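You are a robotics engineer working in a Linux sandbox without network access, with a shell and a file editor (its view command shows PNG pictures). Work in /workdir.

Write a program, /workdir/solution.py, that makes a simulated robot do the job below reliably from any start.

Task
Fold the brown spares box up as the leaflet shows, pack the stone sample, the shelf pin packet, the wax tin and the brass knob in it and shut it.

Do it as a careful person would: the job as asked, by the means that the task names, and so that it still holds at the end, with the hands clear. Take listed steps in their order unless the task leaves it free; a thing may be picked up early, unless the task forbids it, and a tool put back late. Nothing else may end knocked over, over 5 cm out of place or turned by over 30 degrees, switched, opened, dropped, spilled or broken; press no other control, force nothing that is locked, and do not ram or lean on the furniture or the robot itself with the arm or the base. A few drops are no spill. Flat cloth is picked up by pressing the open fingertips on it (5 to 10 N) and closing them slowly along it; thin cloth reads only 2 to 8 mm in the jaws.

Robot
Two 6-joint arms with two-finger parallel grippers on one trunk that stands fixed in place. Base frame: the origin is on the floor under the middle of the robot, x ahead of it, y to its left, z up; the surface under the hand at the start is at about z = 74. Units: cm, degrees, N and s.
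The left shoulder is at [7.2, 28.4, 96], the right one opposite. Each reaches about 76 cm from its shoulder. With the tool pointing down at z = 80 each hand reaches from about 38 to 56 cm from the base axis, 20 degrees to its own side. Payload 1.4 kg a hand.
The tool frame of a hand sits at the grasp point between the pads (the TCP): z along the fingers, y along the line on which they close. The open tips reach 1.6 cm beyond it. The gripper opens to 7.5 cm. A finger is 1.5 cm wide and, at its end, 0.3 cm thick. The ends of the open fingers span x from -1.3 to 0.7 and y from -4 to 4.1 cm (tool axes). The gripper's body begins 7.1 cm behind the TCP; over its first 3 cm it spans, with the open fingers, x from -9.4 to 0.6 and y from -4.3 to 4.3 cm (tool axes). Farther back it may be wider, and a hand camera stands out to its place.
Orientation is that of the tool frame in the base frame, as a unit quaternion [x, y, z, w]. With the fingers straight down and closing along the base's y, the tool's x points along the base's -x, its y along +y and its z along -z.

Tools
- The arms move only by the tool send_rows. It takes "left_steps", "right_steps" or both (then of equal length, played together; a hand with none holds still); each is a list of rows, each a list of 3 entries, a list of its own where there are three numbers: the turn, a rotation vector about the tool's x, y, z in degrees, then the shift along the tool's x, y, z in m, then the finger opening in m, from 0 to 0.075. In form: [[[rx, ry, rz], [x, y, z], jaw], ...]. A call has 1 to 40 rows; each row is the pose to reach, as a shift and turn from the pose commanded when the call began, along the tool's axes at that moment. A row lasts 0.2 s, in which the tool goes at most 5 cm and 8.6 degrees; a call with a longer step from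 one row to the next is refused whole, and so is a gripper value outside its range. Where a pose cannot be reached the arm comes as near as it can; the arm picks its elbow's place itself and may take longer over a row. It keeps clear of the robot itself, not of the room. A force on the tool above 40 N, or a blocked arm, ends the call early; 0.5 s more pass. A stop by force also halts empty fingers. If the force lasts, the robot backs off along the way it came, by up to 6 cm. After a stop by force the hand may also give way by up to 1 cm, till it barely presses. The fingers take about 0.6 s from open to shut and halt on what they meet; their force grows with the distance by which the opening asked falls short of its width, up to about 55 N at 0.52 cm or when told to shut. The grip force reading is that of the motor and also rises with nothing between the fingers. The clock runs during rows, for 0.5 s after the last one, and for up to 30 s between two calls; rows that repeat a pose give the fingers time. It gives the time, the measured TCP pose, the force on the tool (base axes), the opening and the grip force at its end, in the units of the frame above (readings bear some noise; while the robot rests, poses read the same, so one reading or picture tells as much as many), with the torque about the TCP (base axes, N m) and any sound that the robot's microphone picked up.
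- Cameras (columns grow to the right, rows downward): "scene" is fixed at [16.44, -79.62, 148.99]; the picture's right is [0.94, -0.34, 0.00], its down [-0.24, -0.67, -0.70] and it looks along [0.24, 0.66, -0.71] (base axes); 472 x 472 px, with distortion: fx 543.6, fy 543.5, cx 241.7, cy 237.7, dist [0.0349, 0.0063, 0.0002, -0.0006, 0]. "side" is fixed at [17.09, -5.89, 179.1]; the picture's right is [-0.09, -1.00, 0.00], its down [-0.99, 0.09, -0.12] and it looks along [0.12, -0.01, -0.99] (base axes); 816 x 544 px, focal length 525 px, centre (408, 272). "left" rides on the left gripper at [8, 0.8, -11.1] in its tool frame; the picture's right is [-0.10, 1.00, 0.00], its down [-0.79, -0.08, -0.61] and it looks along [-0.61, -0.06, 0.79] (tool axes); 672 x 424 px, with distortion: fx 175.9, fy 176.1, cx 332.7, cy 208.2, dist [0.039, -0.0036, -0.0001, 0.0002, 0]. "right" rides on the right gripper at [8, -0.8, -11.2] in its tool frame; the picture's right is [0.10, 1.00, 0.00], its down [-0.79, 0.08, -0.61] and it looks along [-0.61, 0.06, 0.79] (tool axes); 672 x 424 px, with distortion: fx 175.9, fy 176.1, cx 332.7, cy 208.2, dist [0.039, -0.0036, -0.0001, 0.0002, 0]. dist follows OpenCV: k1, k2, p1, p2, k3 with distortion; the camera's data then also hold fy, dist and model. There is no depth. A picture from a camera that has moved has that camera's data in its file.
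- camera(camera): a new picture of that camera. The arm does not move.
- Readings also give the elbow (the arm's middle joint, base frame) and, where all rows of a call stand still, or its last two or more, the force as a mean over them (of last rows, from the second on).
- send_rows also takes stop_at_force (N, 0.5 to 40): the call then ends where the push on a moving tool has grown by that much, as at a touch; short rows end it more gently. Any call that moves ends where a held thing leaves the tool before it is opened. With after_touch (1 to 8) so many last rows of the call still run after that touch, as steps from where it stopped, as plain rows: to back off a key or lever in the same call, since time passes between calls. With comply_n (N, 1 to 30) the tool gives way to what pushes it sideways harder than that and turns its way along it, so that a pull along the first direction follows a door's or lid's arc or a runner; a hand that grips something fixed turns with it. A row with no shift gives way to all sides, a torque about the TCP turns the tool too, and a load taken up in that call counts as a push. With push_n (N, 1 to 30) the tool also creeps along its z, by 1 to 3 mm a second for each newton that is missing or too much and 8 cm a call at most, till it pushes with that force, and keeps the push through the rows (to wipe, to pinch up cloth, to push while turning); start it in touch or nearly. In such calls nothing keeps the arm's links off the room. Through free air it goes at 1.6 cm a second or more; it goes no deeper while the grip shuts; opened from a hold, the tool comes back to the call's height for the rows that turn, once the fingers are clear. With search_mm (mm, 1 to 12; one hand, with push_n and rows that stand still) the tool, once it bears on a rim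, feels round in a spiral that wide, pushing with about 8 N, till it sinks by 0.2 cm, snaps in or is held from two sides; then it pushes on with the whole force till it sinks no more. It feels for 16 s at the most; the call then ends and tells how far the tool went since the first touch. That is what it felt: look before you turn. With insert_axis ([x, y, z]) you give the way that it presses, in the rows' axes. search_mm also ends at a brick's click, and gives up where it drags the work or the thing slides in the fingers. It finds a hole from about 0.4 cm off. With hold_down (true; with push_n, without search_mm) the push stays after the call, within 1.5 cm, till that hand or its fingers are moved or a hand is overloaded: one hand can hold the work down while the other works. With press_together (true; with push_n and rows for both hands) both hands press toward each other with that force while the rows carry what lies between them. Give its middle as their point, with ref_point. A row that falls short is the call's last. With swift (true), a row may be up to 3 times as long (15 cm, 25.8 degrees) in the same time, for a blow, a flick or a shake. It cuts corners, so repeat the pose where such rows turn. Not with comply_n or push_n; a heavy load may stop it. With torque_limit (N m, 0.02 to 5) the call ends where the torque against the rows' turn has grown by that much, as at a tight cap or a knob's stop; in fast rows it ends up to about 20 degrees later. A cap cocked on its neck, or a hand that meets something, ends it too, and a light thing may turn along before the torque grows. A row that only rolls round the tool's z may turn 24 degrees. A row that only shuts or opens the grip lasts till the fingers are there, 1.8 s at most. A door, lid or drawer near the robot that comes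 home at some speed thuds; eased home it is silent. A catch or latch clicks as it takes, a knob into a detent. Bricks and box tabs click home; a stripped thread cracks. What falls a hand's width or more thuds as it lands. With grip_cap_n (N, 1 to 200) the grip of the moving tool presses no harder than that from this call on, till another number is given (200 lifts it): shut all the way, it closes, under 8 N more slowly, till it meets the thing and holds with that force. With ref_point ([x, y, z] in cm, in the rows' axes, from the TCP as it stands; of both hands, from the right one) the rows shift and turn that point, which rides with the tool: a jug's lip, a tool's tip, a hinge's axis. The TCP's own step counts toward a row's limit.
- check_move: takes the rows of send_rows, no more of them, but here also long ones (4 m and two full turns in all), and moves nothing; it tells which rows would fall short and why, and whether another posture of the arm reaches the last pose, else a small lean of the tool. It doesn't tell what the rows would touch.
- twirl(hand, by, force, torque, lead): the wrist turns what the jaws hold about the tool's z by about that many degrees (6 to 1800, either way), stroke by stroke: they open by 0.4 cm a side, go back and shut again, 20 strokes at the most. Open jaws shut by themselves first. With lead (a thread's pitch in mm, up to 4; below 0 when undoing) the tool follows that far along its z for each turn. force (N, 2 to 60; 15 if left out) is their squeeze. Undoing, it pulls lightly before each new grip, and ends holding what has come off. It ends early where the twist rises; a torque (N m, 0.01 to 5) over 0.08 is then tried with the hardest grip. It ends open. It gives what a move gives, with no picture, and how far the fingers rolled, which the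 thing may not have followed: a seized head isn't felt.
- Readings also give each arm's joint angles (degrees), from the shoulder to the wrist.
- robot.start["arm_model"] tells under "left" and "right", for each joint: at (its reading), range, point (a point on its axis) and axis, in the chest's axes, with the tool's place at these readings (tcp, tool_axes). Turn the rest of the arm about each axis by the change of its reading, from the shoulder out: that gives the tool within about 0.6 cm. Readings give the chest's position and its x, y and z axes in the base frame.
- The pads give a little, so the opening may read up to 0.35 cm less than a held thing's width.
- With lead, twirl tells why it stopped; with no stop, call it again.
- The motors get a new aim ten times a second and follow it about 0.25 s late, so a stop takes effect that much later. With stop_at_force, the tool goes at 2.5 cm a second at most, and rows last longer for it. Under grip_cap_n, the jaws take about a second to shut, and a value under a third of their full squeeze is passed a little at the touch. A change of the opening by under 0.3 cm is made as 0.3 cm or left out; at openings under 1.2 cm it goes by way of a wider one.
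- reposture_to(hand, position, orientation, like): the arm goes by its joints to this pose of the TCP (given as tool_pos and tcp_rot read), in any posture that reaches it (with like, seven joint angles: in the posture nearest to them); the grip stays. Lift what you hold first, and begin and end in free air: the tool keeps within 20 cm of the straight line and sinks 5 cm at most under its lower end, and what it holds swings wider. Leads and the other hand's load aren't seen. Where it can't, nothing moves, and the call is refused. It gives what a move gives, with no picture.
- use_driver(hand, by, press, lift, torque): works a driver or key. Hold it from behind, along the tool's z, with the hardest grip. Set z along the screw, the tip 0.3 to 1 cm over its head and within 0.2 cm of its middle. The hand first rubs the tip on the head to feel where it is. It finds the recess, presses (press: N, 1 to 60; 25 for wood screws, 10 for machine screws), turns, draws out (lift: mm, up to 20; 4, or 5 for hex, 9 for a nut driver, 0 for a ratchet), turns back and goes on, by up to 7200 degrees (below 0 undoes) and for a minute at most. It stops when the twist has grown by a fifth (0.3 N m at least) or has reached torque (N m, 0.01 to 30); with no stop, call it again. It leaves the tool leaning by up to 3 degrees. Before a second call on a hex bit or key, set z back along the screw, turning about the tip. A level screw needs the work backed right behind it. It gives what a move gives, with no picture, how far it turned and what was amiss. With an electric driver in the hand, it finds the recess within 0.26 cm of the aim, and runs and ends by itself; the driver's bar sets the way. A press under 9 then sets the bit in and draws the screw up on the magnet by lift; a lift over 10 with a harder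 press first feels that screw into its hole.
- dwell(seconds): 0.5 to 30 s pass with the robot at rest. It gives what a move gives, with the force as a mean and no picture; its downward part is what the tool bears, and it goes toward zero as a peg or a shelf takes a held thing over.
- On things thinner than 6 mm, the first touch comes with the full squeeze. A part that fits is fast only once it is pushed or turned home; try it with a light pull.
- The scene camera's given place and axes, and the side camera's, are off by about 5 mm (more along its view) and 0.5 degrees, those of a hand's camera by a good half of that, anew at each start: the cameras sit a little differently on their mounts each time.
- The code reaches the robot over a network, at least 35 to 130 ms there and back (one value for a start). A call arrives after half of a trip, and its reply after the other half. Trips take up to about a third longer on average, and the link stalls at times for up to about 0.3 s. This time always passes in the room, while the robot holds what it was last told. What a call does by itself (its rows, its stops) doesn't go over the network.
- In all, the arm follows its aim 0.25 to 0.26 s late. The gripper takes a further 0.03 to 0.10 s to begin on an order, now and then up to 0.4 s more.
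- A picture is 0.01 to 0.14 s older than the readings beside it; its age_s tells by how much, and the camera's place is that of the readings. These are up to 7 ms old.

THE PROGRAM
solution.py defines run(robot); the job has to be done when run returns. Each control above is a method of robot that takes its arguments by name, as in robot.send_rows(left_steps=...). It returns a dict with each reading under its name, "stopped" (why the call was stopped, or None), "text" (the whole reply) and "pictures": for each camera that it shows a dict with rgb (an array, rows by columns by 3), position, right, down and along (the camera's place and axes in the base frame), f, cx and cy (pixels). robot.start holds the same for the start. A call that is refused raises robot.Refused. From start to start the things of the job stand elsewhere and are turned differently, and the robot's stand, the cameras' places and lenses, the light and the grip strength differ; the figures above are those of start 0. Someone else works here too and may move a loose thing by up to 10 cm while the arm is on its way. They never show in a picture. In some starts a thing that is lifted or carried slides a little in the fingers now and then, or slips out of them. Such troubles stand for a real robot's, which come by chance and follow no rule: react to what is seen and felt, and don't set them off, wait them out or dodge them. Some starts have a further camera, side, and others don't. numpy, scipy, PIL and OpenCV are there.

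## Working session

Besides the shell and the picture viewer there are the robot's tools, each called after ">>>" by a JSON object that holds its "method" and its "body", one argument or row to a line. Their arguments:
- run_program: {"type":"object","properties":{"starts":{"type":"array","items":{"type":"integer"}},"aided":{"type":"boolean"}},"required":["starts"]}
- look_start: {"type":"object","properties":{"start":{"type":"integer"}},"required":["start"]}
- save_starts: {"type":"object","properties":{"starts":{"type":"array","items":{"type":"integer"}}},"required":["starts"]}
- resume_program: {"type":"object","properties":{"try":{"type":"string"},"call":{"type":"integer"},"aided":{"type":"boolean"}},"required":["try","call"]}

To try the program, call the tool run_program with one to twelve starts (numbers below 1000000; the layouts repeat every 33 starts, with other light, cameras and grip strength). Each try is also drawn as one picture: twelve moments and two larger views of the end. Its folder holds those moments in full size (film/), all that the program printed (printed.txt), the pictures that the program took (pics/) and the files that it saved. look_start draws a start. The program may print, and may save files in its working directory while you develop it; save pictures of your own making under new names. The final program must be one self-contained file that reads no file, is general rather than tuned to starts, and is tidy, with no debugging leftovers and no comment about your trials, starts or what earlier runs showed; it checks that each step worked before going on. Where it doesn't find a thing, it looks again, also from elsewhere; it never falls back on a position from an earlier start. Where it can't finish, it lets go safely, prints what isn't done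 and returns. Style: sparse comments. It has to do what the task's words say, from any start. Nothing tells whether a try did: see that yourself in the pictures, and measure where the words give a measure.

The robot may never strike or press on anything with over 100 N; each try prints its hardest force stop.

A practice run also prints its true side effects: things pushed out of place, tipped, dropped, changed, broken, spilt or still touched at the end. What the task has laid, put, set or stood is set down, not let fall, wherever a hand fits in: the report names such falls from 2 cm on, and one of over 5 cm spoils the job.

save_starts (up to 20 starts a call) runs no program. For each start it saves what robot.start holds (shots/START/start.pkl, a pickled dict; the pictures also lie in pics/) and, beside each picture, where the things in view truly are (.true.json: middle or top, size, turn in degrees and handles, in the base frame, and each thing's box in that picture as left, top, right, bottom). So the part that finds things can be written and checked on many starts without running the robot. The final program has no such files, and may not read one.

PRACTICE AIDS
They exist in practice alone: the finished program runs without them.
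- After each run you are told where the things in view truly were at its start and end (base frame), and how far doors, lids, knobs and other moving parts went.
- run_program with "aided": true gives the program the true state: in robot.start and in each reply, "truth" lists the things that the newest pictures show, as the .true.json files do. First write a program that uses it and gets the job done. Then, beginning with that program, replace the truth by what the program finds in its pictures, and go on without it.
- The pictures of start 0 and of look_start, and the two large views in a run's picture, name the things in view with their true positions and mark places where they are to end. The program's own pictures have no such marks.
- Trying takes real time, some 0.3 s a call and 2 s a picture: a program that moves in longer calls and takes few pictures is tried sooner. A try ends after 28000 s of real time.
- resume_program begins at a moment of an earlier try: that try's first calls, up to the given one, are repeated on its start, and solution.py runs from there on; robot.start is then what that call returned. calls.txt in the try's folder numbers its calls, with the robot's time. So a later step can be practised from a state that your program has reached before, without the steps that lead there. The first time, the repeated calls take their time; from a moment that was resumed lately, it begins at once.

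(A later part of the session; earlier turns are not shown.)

```bash
cd /workdir; ls; ls runs dev; wc -l dev/*.py
```

```text
dev
last.sh
pics
runs
shots
show_true.py
solution.py
start0
v
dev:
__pycache__
aid.py
arm.py
base.py
cam.py
exp.py
flatfit.py
kin.py
model.py
steps.py
t1.py
t2.py
t3.py
t4.py
vw.py

runs:
003_start5
004_start5
005_start23
006_start23
007_start23
008_start23
009_start23
010_start23
011_start23
   35 dev/aid.py
   94 dev/arm.py
   65 dev/base.py
   28 dev/cam.py
   11 dev/exp.py
   42 dev/flatfit.py
   45 dev/kin.py
   52 dev/model.py
   34 dev/steps.py
   24 dev/t1.py
   47 dev/t2.py
   19 dev/t3.py
   38 dev/t4.py
   18 dev/vw.py
  552 total
```

```bash
cd /workdir; cat dev/kin.py dev/base.py dev/cam.py dev/model.py
```

```text
import numpy as np
from scipy.spatial.transform import Rotation as Rot

def rv(v):
    v=np.asarray(v,float); a=np.linalg.norm(v)
    if a<1e-12: return np.eye(3)
    k=v/a; K=np.array([[0,-k[2],k[1]],[k[2],0,-k[0]],[-k[1],k[0],0]])
    return np.eye(3)+np.sin(a)*K+(1-np.cos(a))*K@K
def logR(R): return Rot.from_matrix(R).as_rotvec()
def T(R=None,p=(0,0,0)):
    M=np.eye(4)
    if R is not None: M[:3,:3]=R
    M[:3,3]=p; return M
def Rx(d): return rv([np.radians(d),0,0])
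def Ry(d): return rv([0,np.radians(d),0])
def Rz(d): return rv([0,0,np.radians(d)])
inv=np.linalg.inv
IDX=[0,1,3,4,5,6]
class Kin:
    def __init__(s,m,chest):
        s.at=np.array(m['at'])[IDX]; s.rng=np.array(m['range'])[IDX]
        s.pt=np.array(m['point'])[IDX]+chest; ax=np.array(m['axis'])[IDX]; s.ax=ax/np.linalg.norm(ax,axis=1)[:,None]
        R=np.array(m['tool_axes']).T; u,_,vt=np.linalg.svd(R)
        s.M=T(u@vt,np.array(m['tcp'])+chest)
    def fk(s,q,full=False):
        A=np.eye(4); ax=[];pt=[];As=[]
        for i in range(6):
            ax.append(A[:3,:3]@s.ax[i]); pt.append(A[:3,:3]@s.pt[i]+A[:3,3])
            R=rv(s.ax[i]*np.radians(q[i]-s.at[i])); A=A@T(R,s.pt[i]-R@s.pt[i]); As.append(A)
        P=A@s.M
        if not full: return P
        ax=np.array(ax);pt=np.array(pt)
        J=np.vstack([np.cross(ax,P[:3,3]-pt).T,ax.T])
        return P,J,pt
    def ik(s,P,q0,n=40):
        q=np.array(q0,float)
        for i in range(n):
            C,J,_=s.fk(q,True)
            e=np.r_[P[:3,3]-C[:3,3],15*logR(P[:3,:3]@C[:3,:3].T)]
            if np.linalg.norm(e)<0.01: break
            J=J.copy();J[3:]*=15
            d=np.linalg.solve(J.T@J+1.0*np.eye(6),J.T@e)
            d*=min(1,0.4/np.abs(d).max())
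            q=np.clip(q+np.degrees(d),s.rng[:,0],s.rng[:,1])
        return q,np.linalg.norm(e)
import numpy as np, time, pickle, json, os
from kin import *
np.set_printoptions(precision=2,suppress=True,linewidth=170)
HANDS=('left','right')
def interp(A,B,f):
    return T(rv(f*logR(B[:3,:3]@A[:3,:3].T))@A[:3,:3],A[:3,3]+f*(B[:3,3]-A[:3,3]))
def dist(A,B):
    return np.linalg.norm(A[:3,3]-B[:3,3]),np.degrees(np.linalg.norm(logR(B[:3,:3]@A[:3,:3].T)))
class Bot:
    def __init__(s,robot):
        s.r=robot; s.last=robot.start; s.log=[]
        am=robot.start.get('arm_model') or pickle.load(open('/workdir/shots/5/start.pkl','rb'))['arm_model']
        s.kin={h:Kin(am[h],np.array(robot.start['chest position'])) for h in HANDS}
        s.cmd={h:s.meas(h) for h in HANDS}; s.jaw={h:round(robot.start[h+'_gripper_width'],1) for h in HANDS}
        s.n=0; s.truth={}; s.note(robot.start)
        ck=None
    def note(s,r):
        if 'left_tool_pos' in r: s.last=r
        for t in r.get('truth',[]) or []: s.truth[t['name'].replace('brown spares box ','')]=t
        return r
    def meas(s,h): return T(Rot.from_quat(s.last[h+'_tcp_rot']).as_matrix(),s.last[h+'_tool_pos'])
    def q(s,h): return np.array(s.last[h+'_joint angles'])[IDX]
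    def force(s,h): return np.array(s.last[h+'_force'])
    def repose(s,h,P):
        s.n+=1
        r=s.note(s.r.reposture_to(hand=h,position=P[:3,3].tolist(),orientation=Rot.from_matrix(P[:3,:3]).as_quat().tolist()))
        s.cmd[h]=P.copy(); return r
    def rows(s,paths,**kw):
        n=max(len(p) for p in paths.values())
        for a in range(0,n,40):
            arg={};end={}
            for h,p in paths.items():
                C=s.cmd[h]; rows=[]
                for i in range(a,min(n,a+40)):
                    P,j=p[min(i,len(p)-1)]; D=inv(C)@P
                    rows.append([np.degrees(logR(D[:3,:3])).tolist(),(D[:3,3]/100).tolist(),float(np.clip(j,0,7.5))/100])
                arg[h+'_steps']=rows; end[h]=(P,j)
            s.n+=1
            r=s.note(s.r.send_rows(**arg,**kw))
            for h,(P,j) in end.items(): s.cmd[h]=P.copy(); s.jaw[h]=j
            s.log.append(dict(n=s.n,cmd={h:s.cmd[h].copy() for h in HANDS},r={k:v for k,v in r.items() if k!='pictures'}))
            if r['stopped']:
                print('STOP',r['stopped'])
                for h in paths: s.cmd[h]=s.meas(h)
                break
        return r
    def path(s,h,pts,jaw=None,v=3.0,w=7.0,hold=0):
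        out=[];A=s.cmd[h];j=s.jaw[h] if jaw is None else jaw
        for B in pts:
            d,a=dist(A,B); n=max(1,int(np.ceil(max(d/v,a/w))))
            out+=[(interp(A,B,(i+1)/n),j) for i in range(n)]; A=B
        return out+[(A,j)]*hold
    def go(s,h,*pts,jaw=None,v=3.0,w=7.0,hold=0,**kw):
        return s.rows({h:s.path(h,pts,jaw,v,w,hold)},**kw)
    def err(s,h,P=None):
        P=s.cmd[h] if P is None else P; M=s.meas(h)
        return M[:3,3]-P[:3,3],np.degrees(logR(M[:3,:3]@P[:3,:3].T))
    def pic(s,c,name=None):
        s.n+=1
        r=s.note(s.r.camera(camera=c)); p=r['pictures'][c]
        if name: pickle.dump(dict(p=p,cam=c,last={k:v for k,v in s.last.items() if k!='pictures'},truth=dict(s.truth)),open(name+'.pkl','wb'))
        return p
    def angles(s):
        return ' '.join(f"{''.join(w[0] for w in n.split()).upper() if len(n.split())>1 else n}:{t['now']:.0f}" for n,t in s.truth.items() if 'now' in t)
    def save(s): pickle.dump(s.log,open('log.pkl','wb'))
import numpy as np,cv2
class Cam:
    def __init__(s,p):
        s.img=p.get('rgb'); s.f=p['f']; s.fy=p.get('fy',p['f']); s.cx=p['cx']; s.cy=p['cy']
        s.dist=np.array(p.get('dist',[0,0,0,0,0]),float)
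        R=np.array([p['right'],p['down'],p['along']],float).T; u,_,vt=np.linalg.svd(R)
        s.T=np.eye(4); s.T[:3,:3]=u@vt; s.T[:3,3]=p['position']
    def pix(s,c):
        z=np.maximum(c[...,2],1e-3); x=c[...,0]/z; y=c[...,1]/z
        k1,k2,p1,p2,k3=s.dist; r2=np.minimum(x*x+y*y,7.0); g=1+r2*(k1+r2*(k2+r2*k3))
        return np.stack([s.f*(x*g+2*p1*x*y+p2*(r2+2*x*x))+s.cx,s.fy*(y*g+p1*(r2+2*y*y)+2*p2*x*y)+s.cy],-1)
    def proj(s,X,Tc=None):
        Tc=s.T if Tc is None else Tc
        return s.pix((np.asarray(X,float)-Tc[:3,3])@Tc[:3,:3])
    def rays(s,uv):
        uv=np.asarray(uv,float); xd=(uv[...,0]-s.cx)/s.f; yd=(uv[...,1]-s.cy)/s.fy; x=xd.copy();y=yd.copy()
        k1,k2,p1,p2,k3=s.dist
        for _ in range(8):
            r2=x*x+y*y; g=1+r2*(k1+r2*(k2+r2*k3))
            x,y=(xd-2*p1*x*y-p2*(r2+2*x*x))/g,(yd-p1*(r2+2*y*y)-2*p2*x*y)/g
        return np.stack([x,y,np.ones_like(x)],-1)
    def ground(s,uv,z,Tc=None):
        Tc=s.T if Tc is None else Tc
        d=s.rays(uv)@Tc[:3,:3].T
        return Tc[:3,3]+d*((z-Tc[2,3])/d[...,2:3])
    def sample(s,X,Tc=None):
        uv=s.proj(X,Tc).astype(np.float32)
        return cv2.remap(s.img,uv[...,0],uv[...,1],cv2.INTER_CUBIC)
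import numpy as np
from kin import *
# box frame: origin under the floor's middle, X from the front wall to the lid, Y across (+Y = 'L'), Z up
TH=0.16
def mir(p): return [(x,-y) for x,y in p][::-1]
def sym(p): return list(p)+mir(p)
_side=[(-6.75,10.1),(6.75,10.1),(6.75,15.3),(-6.75,15.3)]
_fe=[(-6.75,10.4),(-6.75,15.15),(-10.7,15.15),(-12.6,14.2),(-12.6,10.4)]
_be=[(6.75,10.4),(12.45,10.4),(12.45,14.2),(10.55,15.15),(6.75,15.15)]
_wing=[(12.7,9.75),(24.85,9.75),(23.2,14.2),(17.6,14.2),(15.9,13.35),(14.4,12.35),(13.3,11.25),(12.85,10.5)]
# name: parent, outline, hinge point, hinge axis
PANELS={
 'floor':(None,sym([(6.95,10.1),(-6.95,10.1)]),None,None),
 'sL':('floor',_side,(0,10.1),(1,0)),
 'sR':('floor',mir(_side),(0,-10.1),(-1,0)),
 'feL':('sL',_fe,(-6.75,12),(0,1)),
 'feR':('sR',mir(_fe),(-6.75,-12),(0,1)),
 'beL':('sL',_be,(6.75,12),(0,-1)),
 'beR':('sR',mir(_be),(6.75,-12),(0,-1)),
 'front':('floor',sym([(-6.95,10.1),(-12.2,10.1)]),(-6.95,0),(0,1)),
 'top':('front',sym([(-12.2,9.9),(-12.7,9.9)]),(-12.2,0),(0,1)),
 'inner':('top',sym([(-12.7,9.9),(-17.7,9.6)]),(-12.7,0),(0,1)),
 'back':('floor',sym([(12.2,10.1),(6.95,10.1)]),(6.95,0),(0,-1)),
 'lid':('back',sym([(25.4,9.75),(12.2,9.75)]),(12.2,0),(0,-1)),
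 'wL':('lid',_wing,(18,9.75),(1,0)),
 'wR':('lid',mir(_wing),(18,-9.75),(-1,0)),
 'flap':('lid',sym([(29.85,8.1),(25.4,9.25)]),(25.4,0),(0,-1)),
}
def frames(ang):
    F={}
    for n,(par,_,pt,ax) in PANELS.items():
        if par is None: F[n]=np.eye(4); continue
        R=rv(np.radians(ang.get(n,0))*np.array([*ax,0.])); p=np.array([*pt,TH/2])
        F[n]=F[par]@T(R,p-R@p)
    return F
def on_hinge(a,b):
    for n,(par,poly,pt,ax) in PANELS.items():
        if par is None: continue
        nrm=np.array([ax[1],-ax[0]])
        if abs((a-pt)@nrm)<0.02 and abs((b-pt)@nrm)<0.02:
            t=np.array(poly)@ax; m=(a+b)/2@ax
            if t.min()<m<t.max(): return n
def edge_points(step=0.7):
    out=[]
    for n,(par,poly,_,_) in PANELS.items():
        P=np.array(poly,float)
        for a,b in zip(P,np.roll(P,-1,0)):
            L=np.linalg.norm(b-a); d=(b-a)/L; k=max(1,int(L/step))
            for i in range(k):
                p=a+(b-a)*(i+.5)/k
                out.append((n,p,np.array([d[1],-d[0]]),on_hinge(p-.01*d,p+.01*d)))
    return out
```

```bash
cd /workdir; cat dev/arm.py dev/steps.py dev/exp.py dev/flatfit.py dev/vw.py
```

```text
from base import *
from flatfit import *
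from scipy.optimize import least_squares
DOWN=Ry(180); TIP=T(None,[0,0,1.6]); SG={'left':1,'right':-1}
def other(h): return 'left' if h=='right' else 'right'
class Cal:
    """x: joint offsets (6), camera shift (3) and turn (3), base shift (3) and yaw."""
    def __init__(s,kin): s.kin=kin; s.x=np.zeros(16); s.obs=[]
    def base(s,x): o=s.kin.pt[0]; return T(None,o+x[12:15])@T(Rz(x[15]))@T(None,-o)
    def mount(s,x): return T(rv(np.radians(x[9:12])),x[6:9])
    def tool(s,q,M,x=None):
        x=s.x if x is None else x
        return s.base(x)@s.kin.fk(q+x[:6])@inv(s.kin.fk(q))@M
    def cam(s,q,M,Tc,x=None):
        x=s.x if x is None else x
        return s.tool(q,M,x)@inv(M)@Tc@s.mount(x)
    def fit(s):
        sd=np.r_[1,1,1,4,4,4,[.25]*3,[.3]*3,[1.5]*3,1]
        def res(x):
            r=[]
            for q,M,Tc,Tt in s.obs:
                P=s.cam(q,M,Tc,x); r+=[(P[:3,3]-Tt[:3,3])/.1,np.degrees(logR(P[:3,:3]@Tt[:3,:3].T))/.25]
            return np.r_[np.concatenate(r),x/sd]
        o=least_squares(res,s.x); s.x=o.x; return o.fun[:-16].reshape(-1,6).std(0)
def grip_pts(jaw):
    P=[]
    for d in np.arange(0,7.01,0.5):
        lo=-min(9.4,0.6+0.85*d+max(0,d-4.5)*2.1)
        for x in np.linspace(lo,0.7,int((0.7-lo)/0.6)+2):
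            for sg in (1,-1): P+=[[x,sg*jaw/2,-d],[x,sg*(jaw/2+0.3+0.26*d),-d]]
    n=len(P)
    P+=[[x,y,z] for x in np.linspace(-9.4,.7,9) for y in np.linspace(-4.3,4.3,7) for z in (-8,-10.5)]
    P+=[[-4.4+2.9*np.cos(a),2.9*np.sin(a),z] for a in np.arange(0,6.2,.6) for z in np.arange(-11,-21,-1.5)]
    P+=[[x,0,-14] for x in range(-1,8)]+[[x,y,z] for x,z in ((7,-14),(10,-14),(8.6,-12.4),(8.6,-15.4)) for y in (-2,0,2)]
    return np.array(P),n
class Aid(Bot):
    def __init__(s,robot):
        Bot.__init__(s,robot); s.cal={h:Cal(s.kin[h]) for h in HANDS}; s.B=None; s.at={}; s.qc={h:s.q(h) for h in HANDS}
    def boxT(s):
        t=s.truth['brown spares box']; return T(Rz(t['yaw']+90),[*t['centre'][:2],74.0])
    def upd(s):
        B=s.boxT()
        s.B=B
    def now(s,h): return s.cal[h].tool(s.q(h),s.meas(h))@TIP
    def tip(s,h): return (inv(s.B)@s.now(h))[:3,3]
    def calib(s,h,name=None):
        c=Cam(s.pic(h,name)); M=s.meas(h); q=s.q(h); C=s.cal[h]
        Tt,n,sd=fit_flat(c,s.boxT(),C.cam(q,M,c.T))
        if n>70: C.obs.append((q,M,c.T,Tt)); print('cal',h,n,C.fit()) if len(C.obs)>5 else C.fit()
    def solve(s,h,P,q):
        C=s.cal[h]; k=s.kin[h]; rng=k.rng; k.rng=rng+C.x[:6,None]+[1,-1]
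        q,e=k.ik(inv(C.base(C.x))@P@inv(TIP),q+C.x[:6]); k.rng=rng
        return q-C.x[:6],e
    def plan(s,h,way,v,w,hold):
        A,ja=s.at.get(h,(s.now(h),s.jaw[h])); out=[]; q=s.qc[h]
        for B,jb in way:
            jb=ja if jb is None else jb
            d,a=dist(A,B); n=max(1,int(np.ceil(max(d/v,a/w,abs(jb-ja)/2))))
            for i in range(n):
                P=interp(A,B,(i+1)/n); q,e=s.solve(h,P,q)
                if e>0.05: print('UNREACH',h,(inv(s.B)@P)[:3,3],q,e); raise SystemExit
                out.append((s.kin[h].fk(q),ja+(jb-ja)*(i+1)/n))
            A,ja=B,jb
        s.at[h]=(A,ja); s.qc[h]=q
        return out+out[-1:]*hold
    def mv(s,h,*way,v=3,w=6,hold=0,**kw):
        """way: (R, tip point[, jaw]) in the box frame"""
        way=[(s.B@T(x[0],x[1]),x[2] if len(x)>2 else None) for x in way]
        r=s.rows({h:s.plan(h,way,v,w,hold)},**kw)
        e=np.linalg.norm(s.err(h)[0])
        if e>1.5: print('BIGERR',h,s.err(h)[0],[l for l in r['text'].split('\n') if not l.startswith(('left_','right_','chest','t:')) and 'allow' not in l])
        return r
    def sync(s,h,P):
        s.repose(h,P); s.qc[h]=s.q(h); s.at.pop(h,None)
    def F(s,h): return (s.B[:3,:3].T@s.force(h)).round()
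    def A(s): return ' '.join(a for a in s.angles().split() if not a.endswith((':0',':-0')))
    def rep(s,h,tag=''):
        t=s.truth['brown spares box']; snd=[l for l in s.last['text'].split('\n') if 'sound' in l or 'click' in l]
        print(tag,h[0],s.tip(h).round(1),s.F(h),t['centre'],t['yaw'],t['tilt'],'|',s.A(),*snd)
    def wait(s,t): s.n+=1; s.note(s.r.dwell(seconds=t))
    KEYS=('cmd','jaw','cal','B','n','at','qc','truth')
    def state(s,name): pickle.dump({k:getattr(s,k) for k in s.KEYS},open(name+'.st','wb')); print('STATE',name,'call',s.n)
    def restore(s,run,name):
        import glob
        s.__dict__.update(pickle.load(open(glob.glob(f'/workdir/runs/{run:03d}_*')[0]+f'/{name}.st','rb')))
        s.kin={h:s.cal[h].kin for h in HANDS}; s.note(s.r.start)
def ang(b,n): return b.truth.get(n,{}).get('now',np.nan)
def ori(h,roll=0,pitch=0,yaw=0):
    """roll: wrist leans to the hand's own side; pitch: wrist leans to the robot; yaw: body swings inward"""
    g=SG[h]; return Rx(-g*roll)@Ry(-pitch)@Rz(-g*yaw)@DOWN
def finger(h,R,p,jaw,which):
    """waypoint putting the inner face's tip of the finger on the hand's own side (which=1) or the far side (-1) at p"""
    return (R,np.array(p,float)-R@[0,which*SG[h]*jaw/2,0],jaw)
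cs=lambda a:np.cos(np.radians(a)); sn=lambda a:np.sin(np.radians(a))
from arm import *
NAME={'left':'left','right':'right'}
def calibrate(b):
    b.upd()
    for h in HANDS: b.sync(h,T(DOWN,[30,SG[h]*24,96]))
    for h in HANDS:
        g=SG[h]
        for R,p in ((ori(h,10,0,0),(-6,12,16)),(ori(h,45,-10,0),(-4,12,8)),(ori(h,20,10,45),(0,4,12)),(ori(h,0,0,90),(-4,0,10)),(ori(h,0,10,0),(3,2,10)),(ori(h,30,0,-20),(-5,8,10))):
            b.mv(h,(R,np.array(p)*[1,g,1],7.5),hold=1); b.calib(h)
        b.mv(h,(ori(h),(-5,g*22,14),0))
def hold(b,h,R,p,z=-0.6):
    b.mv(h,(R,(*p,9),0)); b.mv(h,(R,(*p,1)),(R,(*p,z)),v=2)
def release(b,h,up=10):
    P=inv(b.B)@b.at[h][0]; b.mv(h,(P[:3,:3],[*P[:2,3],up]))
def side(b,h):
    g=SG[h]; R=ori(h,55); o=other(h); n=h+' side'
    hold(b,o,ori(o,15),(0,-g*3)); b.upd()
    f=lambda y,z:finger(h,R,(0,g*y,z),4,1)
    arc=lambda r,a0,a1:[f(10.1+r*cs(a),r*sn(a)) for a in np.linspace(a0,a1,int(abs(a1-a0)/8)+2)]
    b.mv(h,f(16.3,6),f(16.1,1)); b.mv(h,f(16,-0.25),f(14.2,-0.25),v=1); b.rep(h,'edge')
    b.mv(h,*arc(4.5,8,65),v=1); b.rep(h,'lift')
    b.mv(h,f(16.5,4.5),f(17,0.6),f(14,0.6),*arc(4,15,137)); b.rep(h,'over'); b.wait(30)
    b.mv(h,*arc(4,130,60),f(16,9)); b.rep(h,'rest')
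    release(b,o)
def ear(b,h,e,top=165,wait=2):
    g=SG[h]; R=ori(h,0,8 if e>0 else 0); r=3.3; lead=-0.7 if e>0 else 2.1
    def wp(a,z=3.3):
        X=e*(6.75+r*cs(a))-lead; Y=10.1-r*sn(a)+(0.8*min(1,max(0,(110-a)/40)))-0.1
        out=max(10.3+max(0,(120-a)/20),Y+0.6); jaw=out-Y
        return (R,(X,g*(Y+out)/2,z),jaw)
    b.mv(h,wp(-35,9),wp(-35),v=3); b.rep(h,'down')
    b.mv(h,*[wp(a) for a in range(-25,101,12)]); b.rep(h,'100')
    b.mv(h,*[wp(a) for a in np.linspace(108,top,7)],hold=2); b.rep(h,'top'); b.wait(wait); b.pic(h,f'ear{h[0]}{e}')
    b.mv(h,*[wp(a) for a in np.linspace(top,70,9)],wp(70,9)); b.rep(h,'rest')
from steps import *
def run(robot):
    b=Aid(robot); calibrate(b); b.state('cal')
    for h in ('right','left'): side(b,h)
    b.state('sides')
    for h in ('left','right'):
        o=other(h); b.mv(h,(ori(h),(0,SG[h]*16,10))); hold(b,o,ori(o,20),(0,SG[o]*2)); b.upd()
        for e in (-1,1): ear(b,h,e)
        release(b,o)
    b.pic('side','e1'); b.pic('left','e2'); b.pic('right','e3'); b.pic('scene','e4')
    b.state('ears')
from model import *
from cam import *
EP=edge_points()
def _outer():
    pts=[]
    for n,p,nr,h in EP:
        if h and (h==n or PANELS[h][0]==n): continue
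        q=p+0.45*nr
        if any(cv2.pointPolygonTest(np.array(P[1],np.float32),(float(q[0]),float(q[1])),False)>=0 for P in PANELS.values()): continue
        pts.append([*p,*nr])
    return np.array(pts)
OUT=_outer()
def brown(img):
    im=cv2.GaussianBlur(img.astype(np.float32),(0,0),0.7)+3
    return np.log(im[...,0]/im[...,1])+0.3*np.log(im[...,1]/im[...,2]),im
def fit_flat(cam,B,Tc,rng=(24,16,10,6,4,3),dbg=None):
    f,im=brown(cam.img); H,W=f.shape; lum=im.mean(2)
    X=np.c_[OUT[:,:2],np.full(len(OUT),TH*0.6)]@B[:3,:3].T+B[:3,3]; N=np.c_[OUT[:,2:],0*OUT[:,0]]@B[:3,:3].T
    Tn=np.cross([0,0,1],N); T0=Tc.copy()
    for r in rng:
        u=cam.proj(X,Tc); t=cam.proj(X+0.1*Tn,Tc)-u; t/=np.linalg.norm(t,axis=1)[:,None]+1e-9
        n=np.c_[t[:,1],-t[:,0]]; n*=np.sign(((cam.proj(X+0.1*N,Tc)-u)*n).sum(1))[:,None]
        ok=(((X-Tc[:3,3])@Tc[:3,2])>1)&(u[:,0]>4)&(u[:,0]<W-4)&(u[:,1]>4)&(u[:,1]<H-4)
        k=np.arange(-r-3,r+3.01,0.5); S=(u[:,None]+k[None,:,None]*n[:,None]).astype(np.float32)
        pf=cv2.remap(f,S[...,0],S[...,1],cv2.INTER_LINEAR,borderMode=cv2.BORDER_REPLICATE); pl=cv2.remap(lum,S[...,0],S[...,1],cv2.INTER_LINEAR,borderMode=cv2.BORDER_REPLICATE)
        g=(pf[:,:-8]-pf[:,8:])*(pl[:,8:]>pl[:,:-8]*0.95)*(pl[:,:-8]>35)*(pf[:,:-8]>0.25); kk=k[4:-4]
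        g=g*np.exp(-0.5*(kk/(r*1.2))**2); j=g.argmax(1); gm=g[np.arange(len(g)),j]; ok&=gm>0.1
        w=np.clip(g-0.7*gm[:,None],0,None)*(np.abs(kk[None]-kk[j][:,None])<3); d=(w*kk).sum(1)/(w.sum(1)+1e-9)
        tgt=u+d[:,None]*n
        for it in range(4):
            u1=cam.proj(X,Tc); e=((tgt-u1)*n).sum(1)
            J=np.zeros((len(X),6))
            for i in range(6):
                dd=np.zeros(6);dd[i]=1e-3; J[:,i]=((cam.proj(X,T(rv(dd[3:])@Tc[:3,:3],Tc[:3,3]+dd[:3]))-u1)*n).sum(1)/1e-3
            w=ok/(1+(e/(r/4))**2)**2/(r/4)**2
            pr=np.r_[np.ones(3)/1.5**2,np.ones(3)/0.08**2]; x=np.r_[Tc[:3,3]-T0[:3,3],logR(Tc[:3,:3]@T0[:3,:3].T)]
            dd=np.linalg.solve((J.T*w)@J+np.diag(pr),(J.T*w)@e-pr*x); Tc=T(rv(dd[3:])@Tc[:3,:3],Tc[:3,3]+dd[:3])
    good=ok&(np.abs(e)<1.2)
    if dbg is not None:
        for p,o in zip(cam.proj(X,Tc),good):
            if abs(p).max()<2000: cv2.circle(dbg,(int(p[0]*16+8),int(p[1]*16+8)),16,(0,255,0) if o else (0,0,255),-1,cv2.LINE_AA,4)
    return Tc,good.sum(),e[good].std() if good.any() else 9
import pickle,sys,cv2,numpy as np,glob
def load(run,name):
    d=glob.glob(f'/workdir/runs/{int(run):03d}_*')[0]
    return pickle.load(open(f'{d}/{name}.pkl','rb'))
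def img(run,name): return np.ascontiguousarray(load(run,name)['p']['rgb'][:,:,::-1])
def sheet(ims,cols,out='/workdir/v/a.png',scale=1):
    h=max(i.shape[0] for i in ims);w=max(i.shape[1] for i in ims)
    ims=[cv2.copyMakeBorder(i,0,h-i.shape[0],0,w-i.shape[1],0) for i in ims]
    while len(ims)%cols: ims.append(np.zeros_like(ims[0]))
    S=np.vstack([np.hstack(ims[i:i+cols]) for i in range(0,len(ims),cols)])
    if scale!=1: S=cv2.resize(S,None,fx=scale,fy=scale,interpolation=cv2.INTER_CUBIC if scale>1 else cv2.INTER_AREA)
    cv2.imwrite(out,S)
if __name__=='__main__':
    run=sys.argv[1];cols=int(sys.argv[2]);scale=float(sys.argv[3])
    ims=[]
    for n in sys.argv[4:]:
        im=img(run,n); cv2.putText(im,n,(5,20),0,0.6,(0,255,255),2); ims.append(im)
    sheet(ims,cols,scale=scale)
```

```bash
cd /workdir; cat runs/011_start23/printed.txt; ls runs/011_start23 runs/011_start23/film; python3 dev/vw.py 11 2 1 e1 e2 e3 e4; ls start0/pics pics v
```

```text
cal left 133 [0.49 0.79 0.41 0.24 0.82 0.42]
cal right 129 [0.6  1.11 0.53 0.6  0.88 0.68]
STATE cal call 28
edge r [ -0.1 -13.7   1.6] [  1. -14.  10.] [39.1, 3.3, 74.1] -87.0 0 | 
lift r [ -0.1 -11.9   5. ] [  2. -12.   6.] [39.1, 3.7, 74.1] -88.0 0 | RS:39
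over r [-0.3 -6.1  4.6] [-2. -3.  3.] [39.1, 3.7, 74.1] -88.0 0 | RS:128
rest r [  0.4 -14.9  10.2] [ 1. -0. -2.] [39.1, 3.7, 74.1] -88.0 0 | RS:77
edge l [-0.2 13.7  1.6] [ 1. 12.  8.] [39.1, 3.5, 74.1] -88.0 0 | RS:77
lift l [-0.1 11.9  4.9] [ 1. 12.  6.] [39.2, 3.0, 74.1] -87.0 0 | LS:38 RS:77
over l [-0.2  6.2  4.6] [-1.  2.  3.] [39.2, 3.0, 74.1] -87.0 0 | LS:124 RS:77
rest l [ 0.2 14.9 10.2] [-0. -0. -2.] [39.2, 3.0, 74.1] -87.0 0 | LS:76 RS:77
STATE sides call 46
down l [-12.1  15.5   3.6] [ 0. -0.  2.] [39.2, 3.1, 74.1] -87.0 0 | LS:76 RS:77
BIGERR left [-2.23  1.29  0.56] []
100 l [-10.9  10.8   3.7] [-7.  4.  2.] [39.3, 3.1, 74.2] -87.0 1 | LS:109 LFE:15 FW:-4 WT:2 BW:1 IW:1 RS:77
top l [-6.8 10.4  3.5] [-6.  2.  1.] [39.5, 3.2, 74.1] -88.0 0 | LS:105 LFE:8 FW:-1 WT:1 IW:1 RS:77
rest l [-9.9 10.6  8.8] [ 1. -1. -1.] [39.5, 3.1, 74.1] -88.0 0 | LS:77 LFE:1 LBE:-1 IW:1 RS:77
down l [ 9.7 15.4  3.6] [-0. -0.  1.] [39.5, 3.2, 74.1] -88.0 0 | LS:77 LFE:1 LBE:-1 IW:1 RS:77
BIGERR left [ 1.93  1.51 -0.07] []
100 l [ 9.3 10.8  3.3] [10.  5.  2.] [39.5, 3.2, 74.3] -88.0 1 | LS:115 LFE:1 LBE:11 FW:1 BW:-4 IW:1 RS:77
top l [ 4.2 10.1  3.1] [ 4. -2. -0.] [39.4, 3.1, 74.1] -87.0 0 | LS:108 IW:1 RS:77
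rest l [ 9.1 10.2  8.7] [ 1. -0. -2.] [39.4, 3.1, 74.1] -88.0 0 | LS:78 LBE:1 IW:1 RS:77
down r [-12.1 -15.6   3.6] [-0. -2.  2.] [39.4, 3.1, 74.1] -87.0 0 | LS:78 LBE:1 IW:1 RS:77
BIGERR right [-2.01 -1.53  0.22] []
100 r [-10.8 -10.8   3.7] [-8. -6.  1.] [39.4, 3.0, 74.2] -87.0 1 | LS:78 LBE:1 FW:-4 WT:2 BW:1 IW:1 RS:111 RFE:14
BIGERR right [-1.28 -0.76  0.23] []
top r [ -7.  -10.5   3.6] [-7. -3.  2.] [39.5, 2.9, 74.1] -87.0 0 | LS:78 LBE:1 FW:-1 IW:1 RS:104 RFE:8
rest r [ -9.5 -10.1   8.6] [ 1.  1. -1.] [39.6, 3.0, 74.1] -87.0 0 | LS:78 LBE:1 IW:1 RS:79 RFE:1
down r [  9.7 -15.3   3.6] [1. 0. 1.] [39.6, 3.0, 74.1] -87.0 0 | LS:78 LBE:1 IW:1 RS:78 RFE:1
BIGERR right [ 2.06 -1.42  0.06] []
100 r [  9.3 -10.9   3.3] [10. -3.  0.] [39.6, 2.9, 74.2] -87.0 1 | LS:78 LBE:1 FW:1 BW:-3 IW:1 RS:109 RFE:1 RBE:12
top r [  4.3 -10.1   3.1] [ 4.  2. -0.] [39.3, 2.9, 74.1] -88.0 0 | LS:78 LBE:1 IW:1 RS:109 RBE:1
rest r [  9.1 -10.1   8.6] [ 1.  0. -2.] [39.3, 2.9, 74.1] -88.0 0 | LS:78 LBE:1 IW:1 RS:79 RBE:1
STATE ears call 82
runs/011_start23:
cal.st
calls.txt
e1.pkl
e2.pkl
e3.pkl
e4.pkl
earl-1.pkl
earl1.pkl
earr-1.pkl
earr1.pkl
ears.st
film
film.png
pics
printed.txt
sides.st
solution.py

runs/011_start23/film:
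00_0s.png
01_12s.png
02_25s.png
03_37s.png
04_49s.png
05_85s.png
06_104s.png
07_142s.png
08_159s.png
09_180s.png
10_201s.png
11_203s.png
pics:

start0/pics:
000_left.json
000_left.png
000_right.json
000_right.png
000_scene.json
000_scene.png
000_side.json
000_side.png

v:
a.png
all_scene0.png
all_scene1.png
all_side0.png
all_side1.png
b.png
blank.npy
s0_left.png
s0_right.png
s0_scene.png
s0_side.png
```

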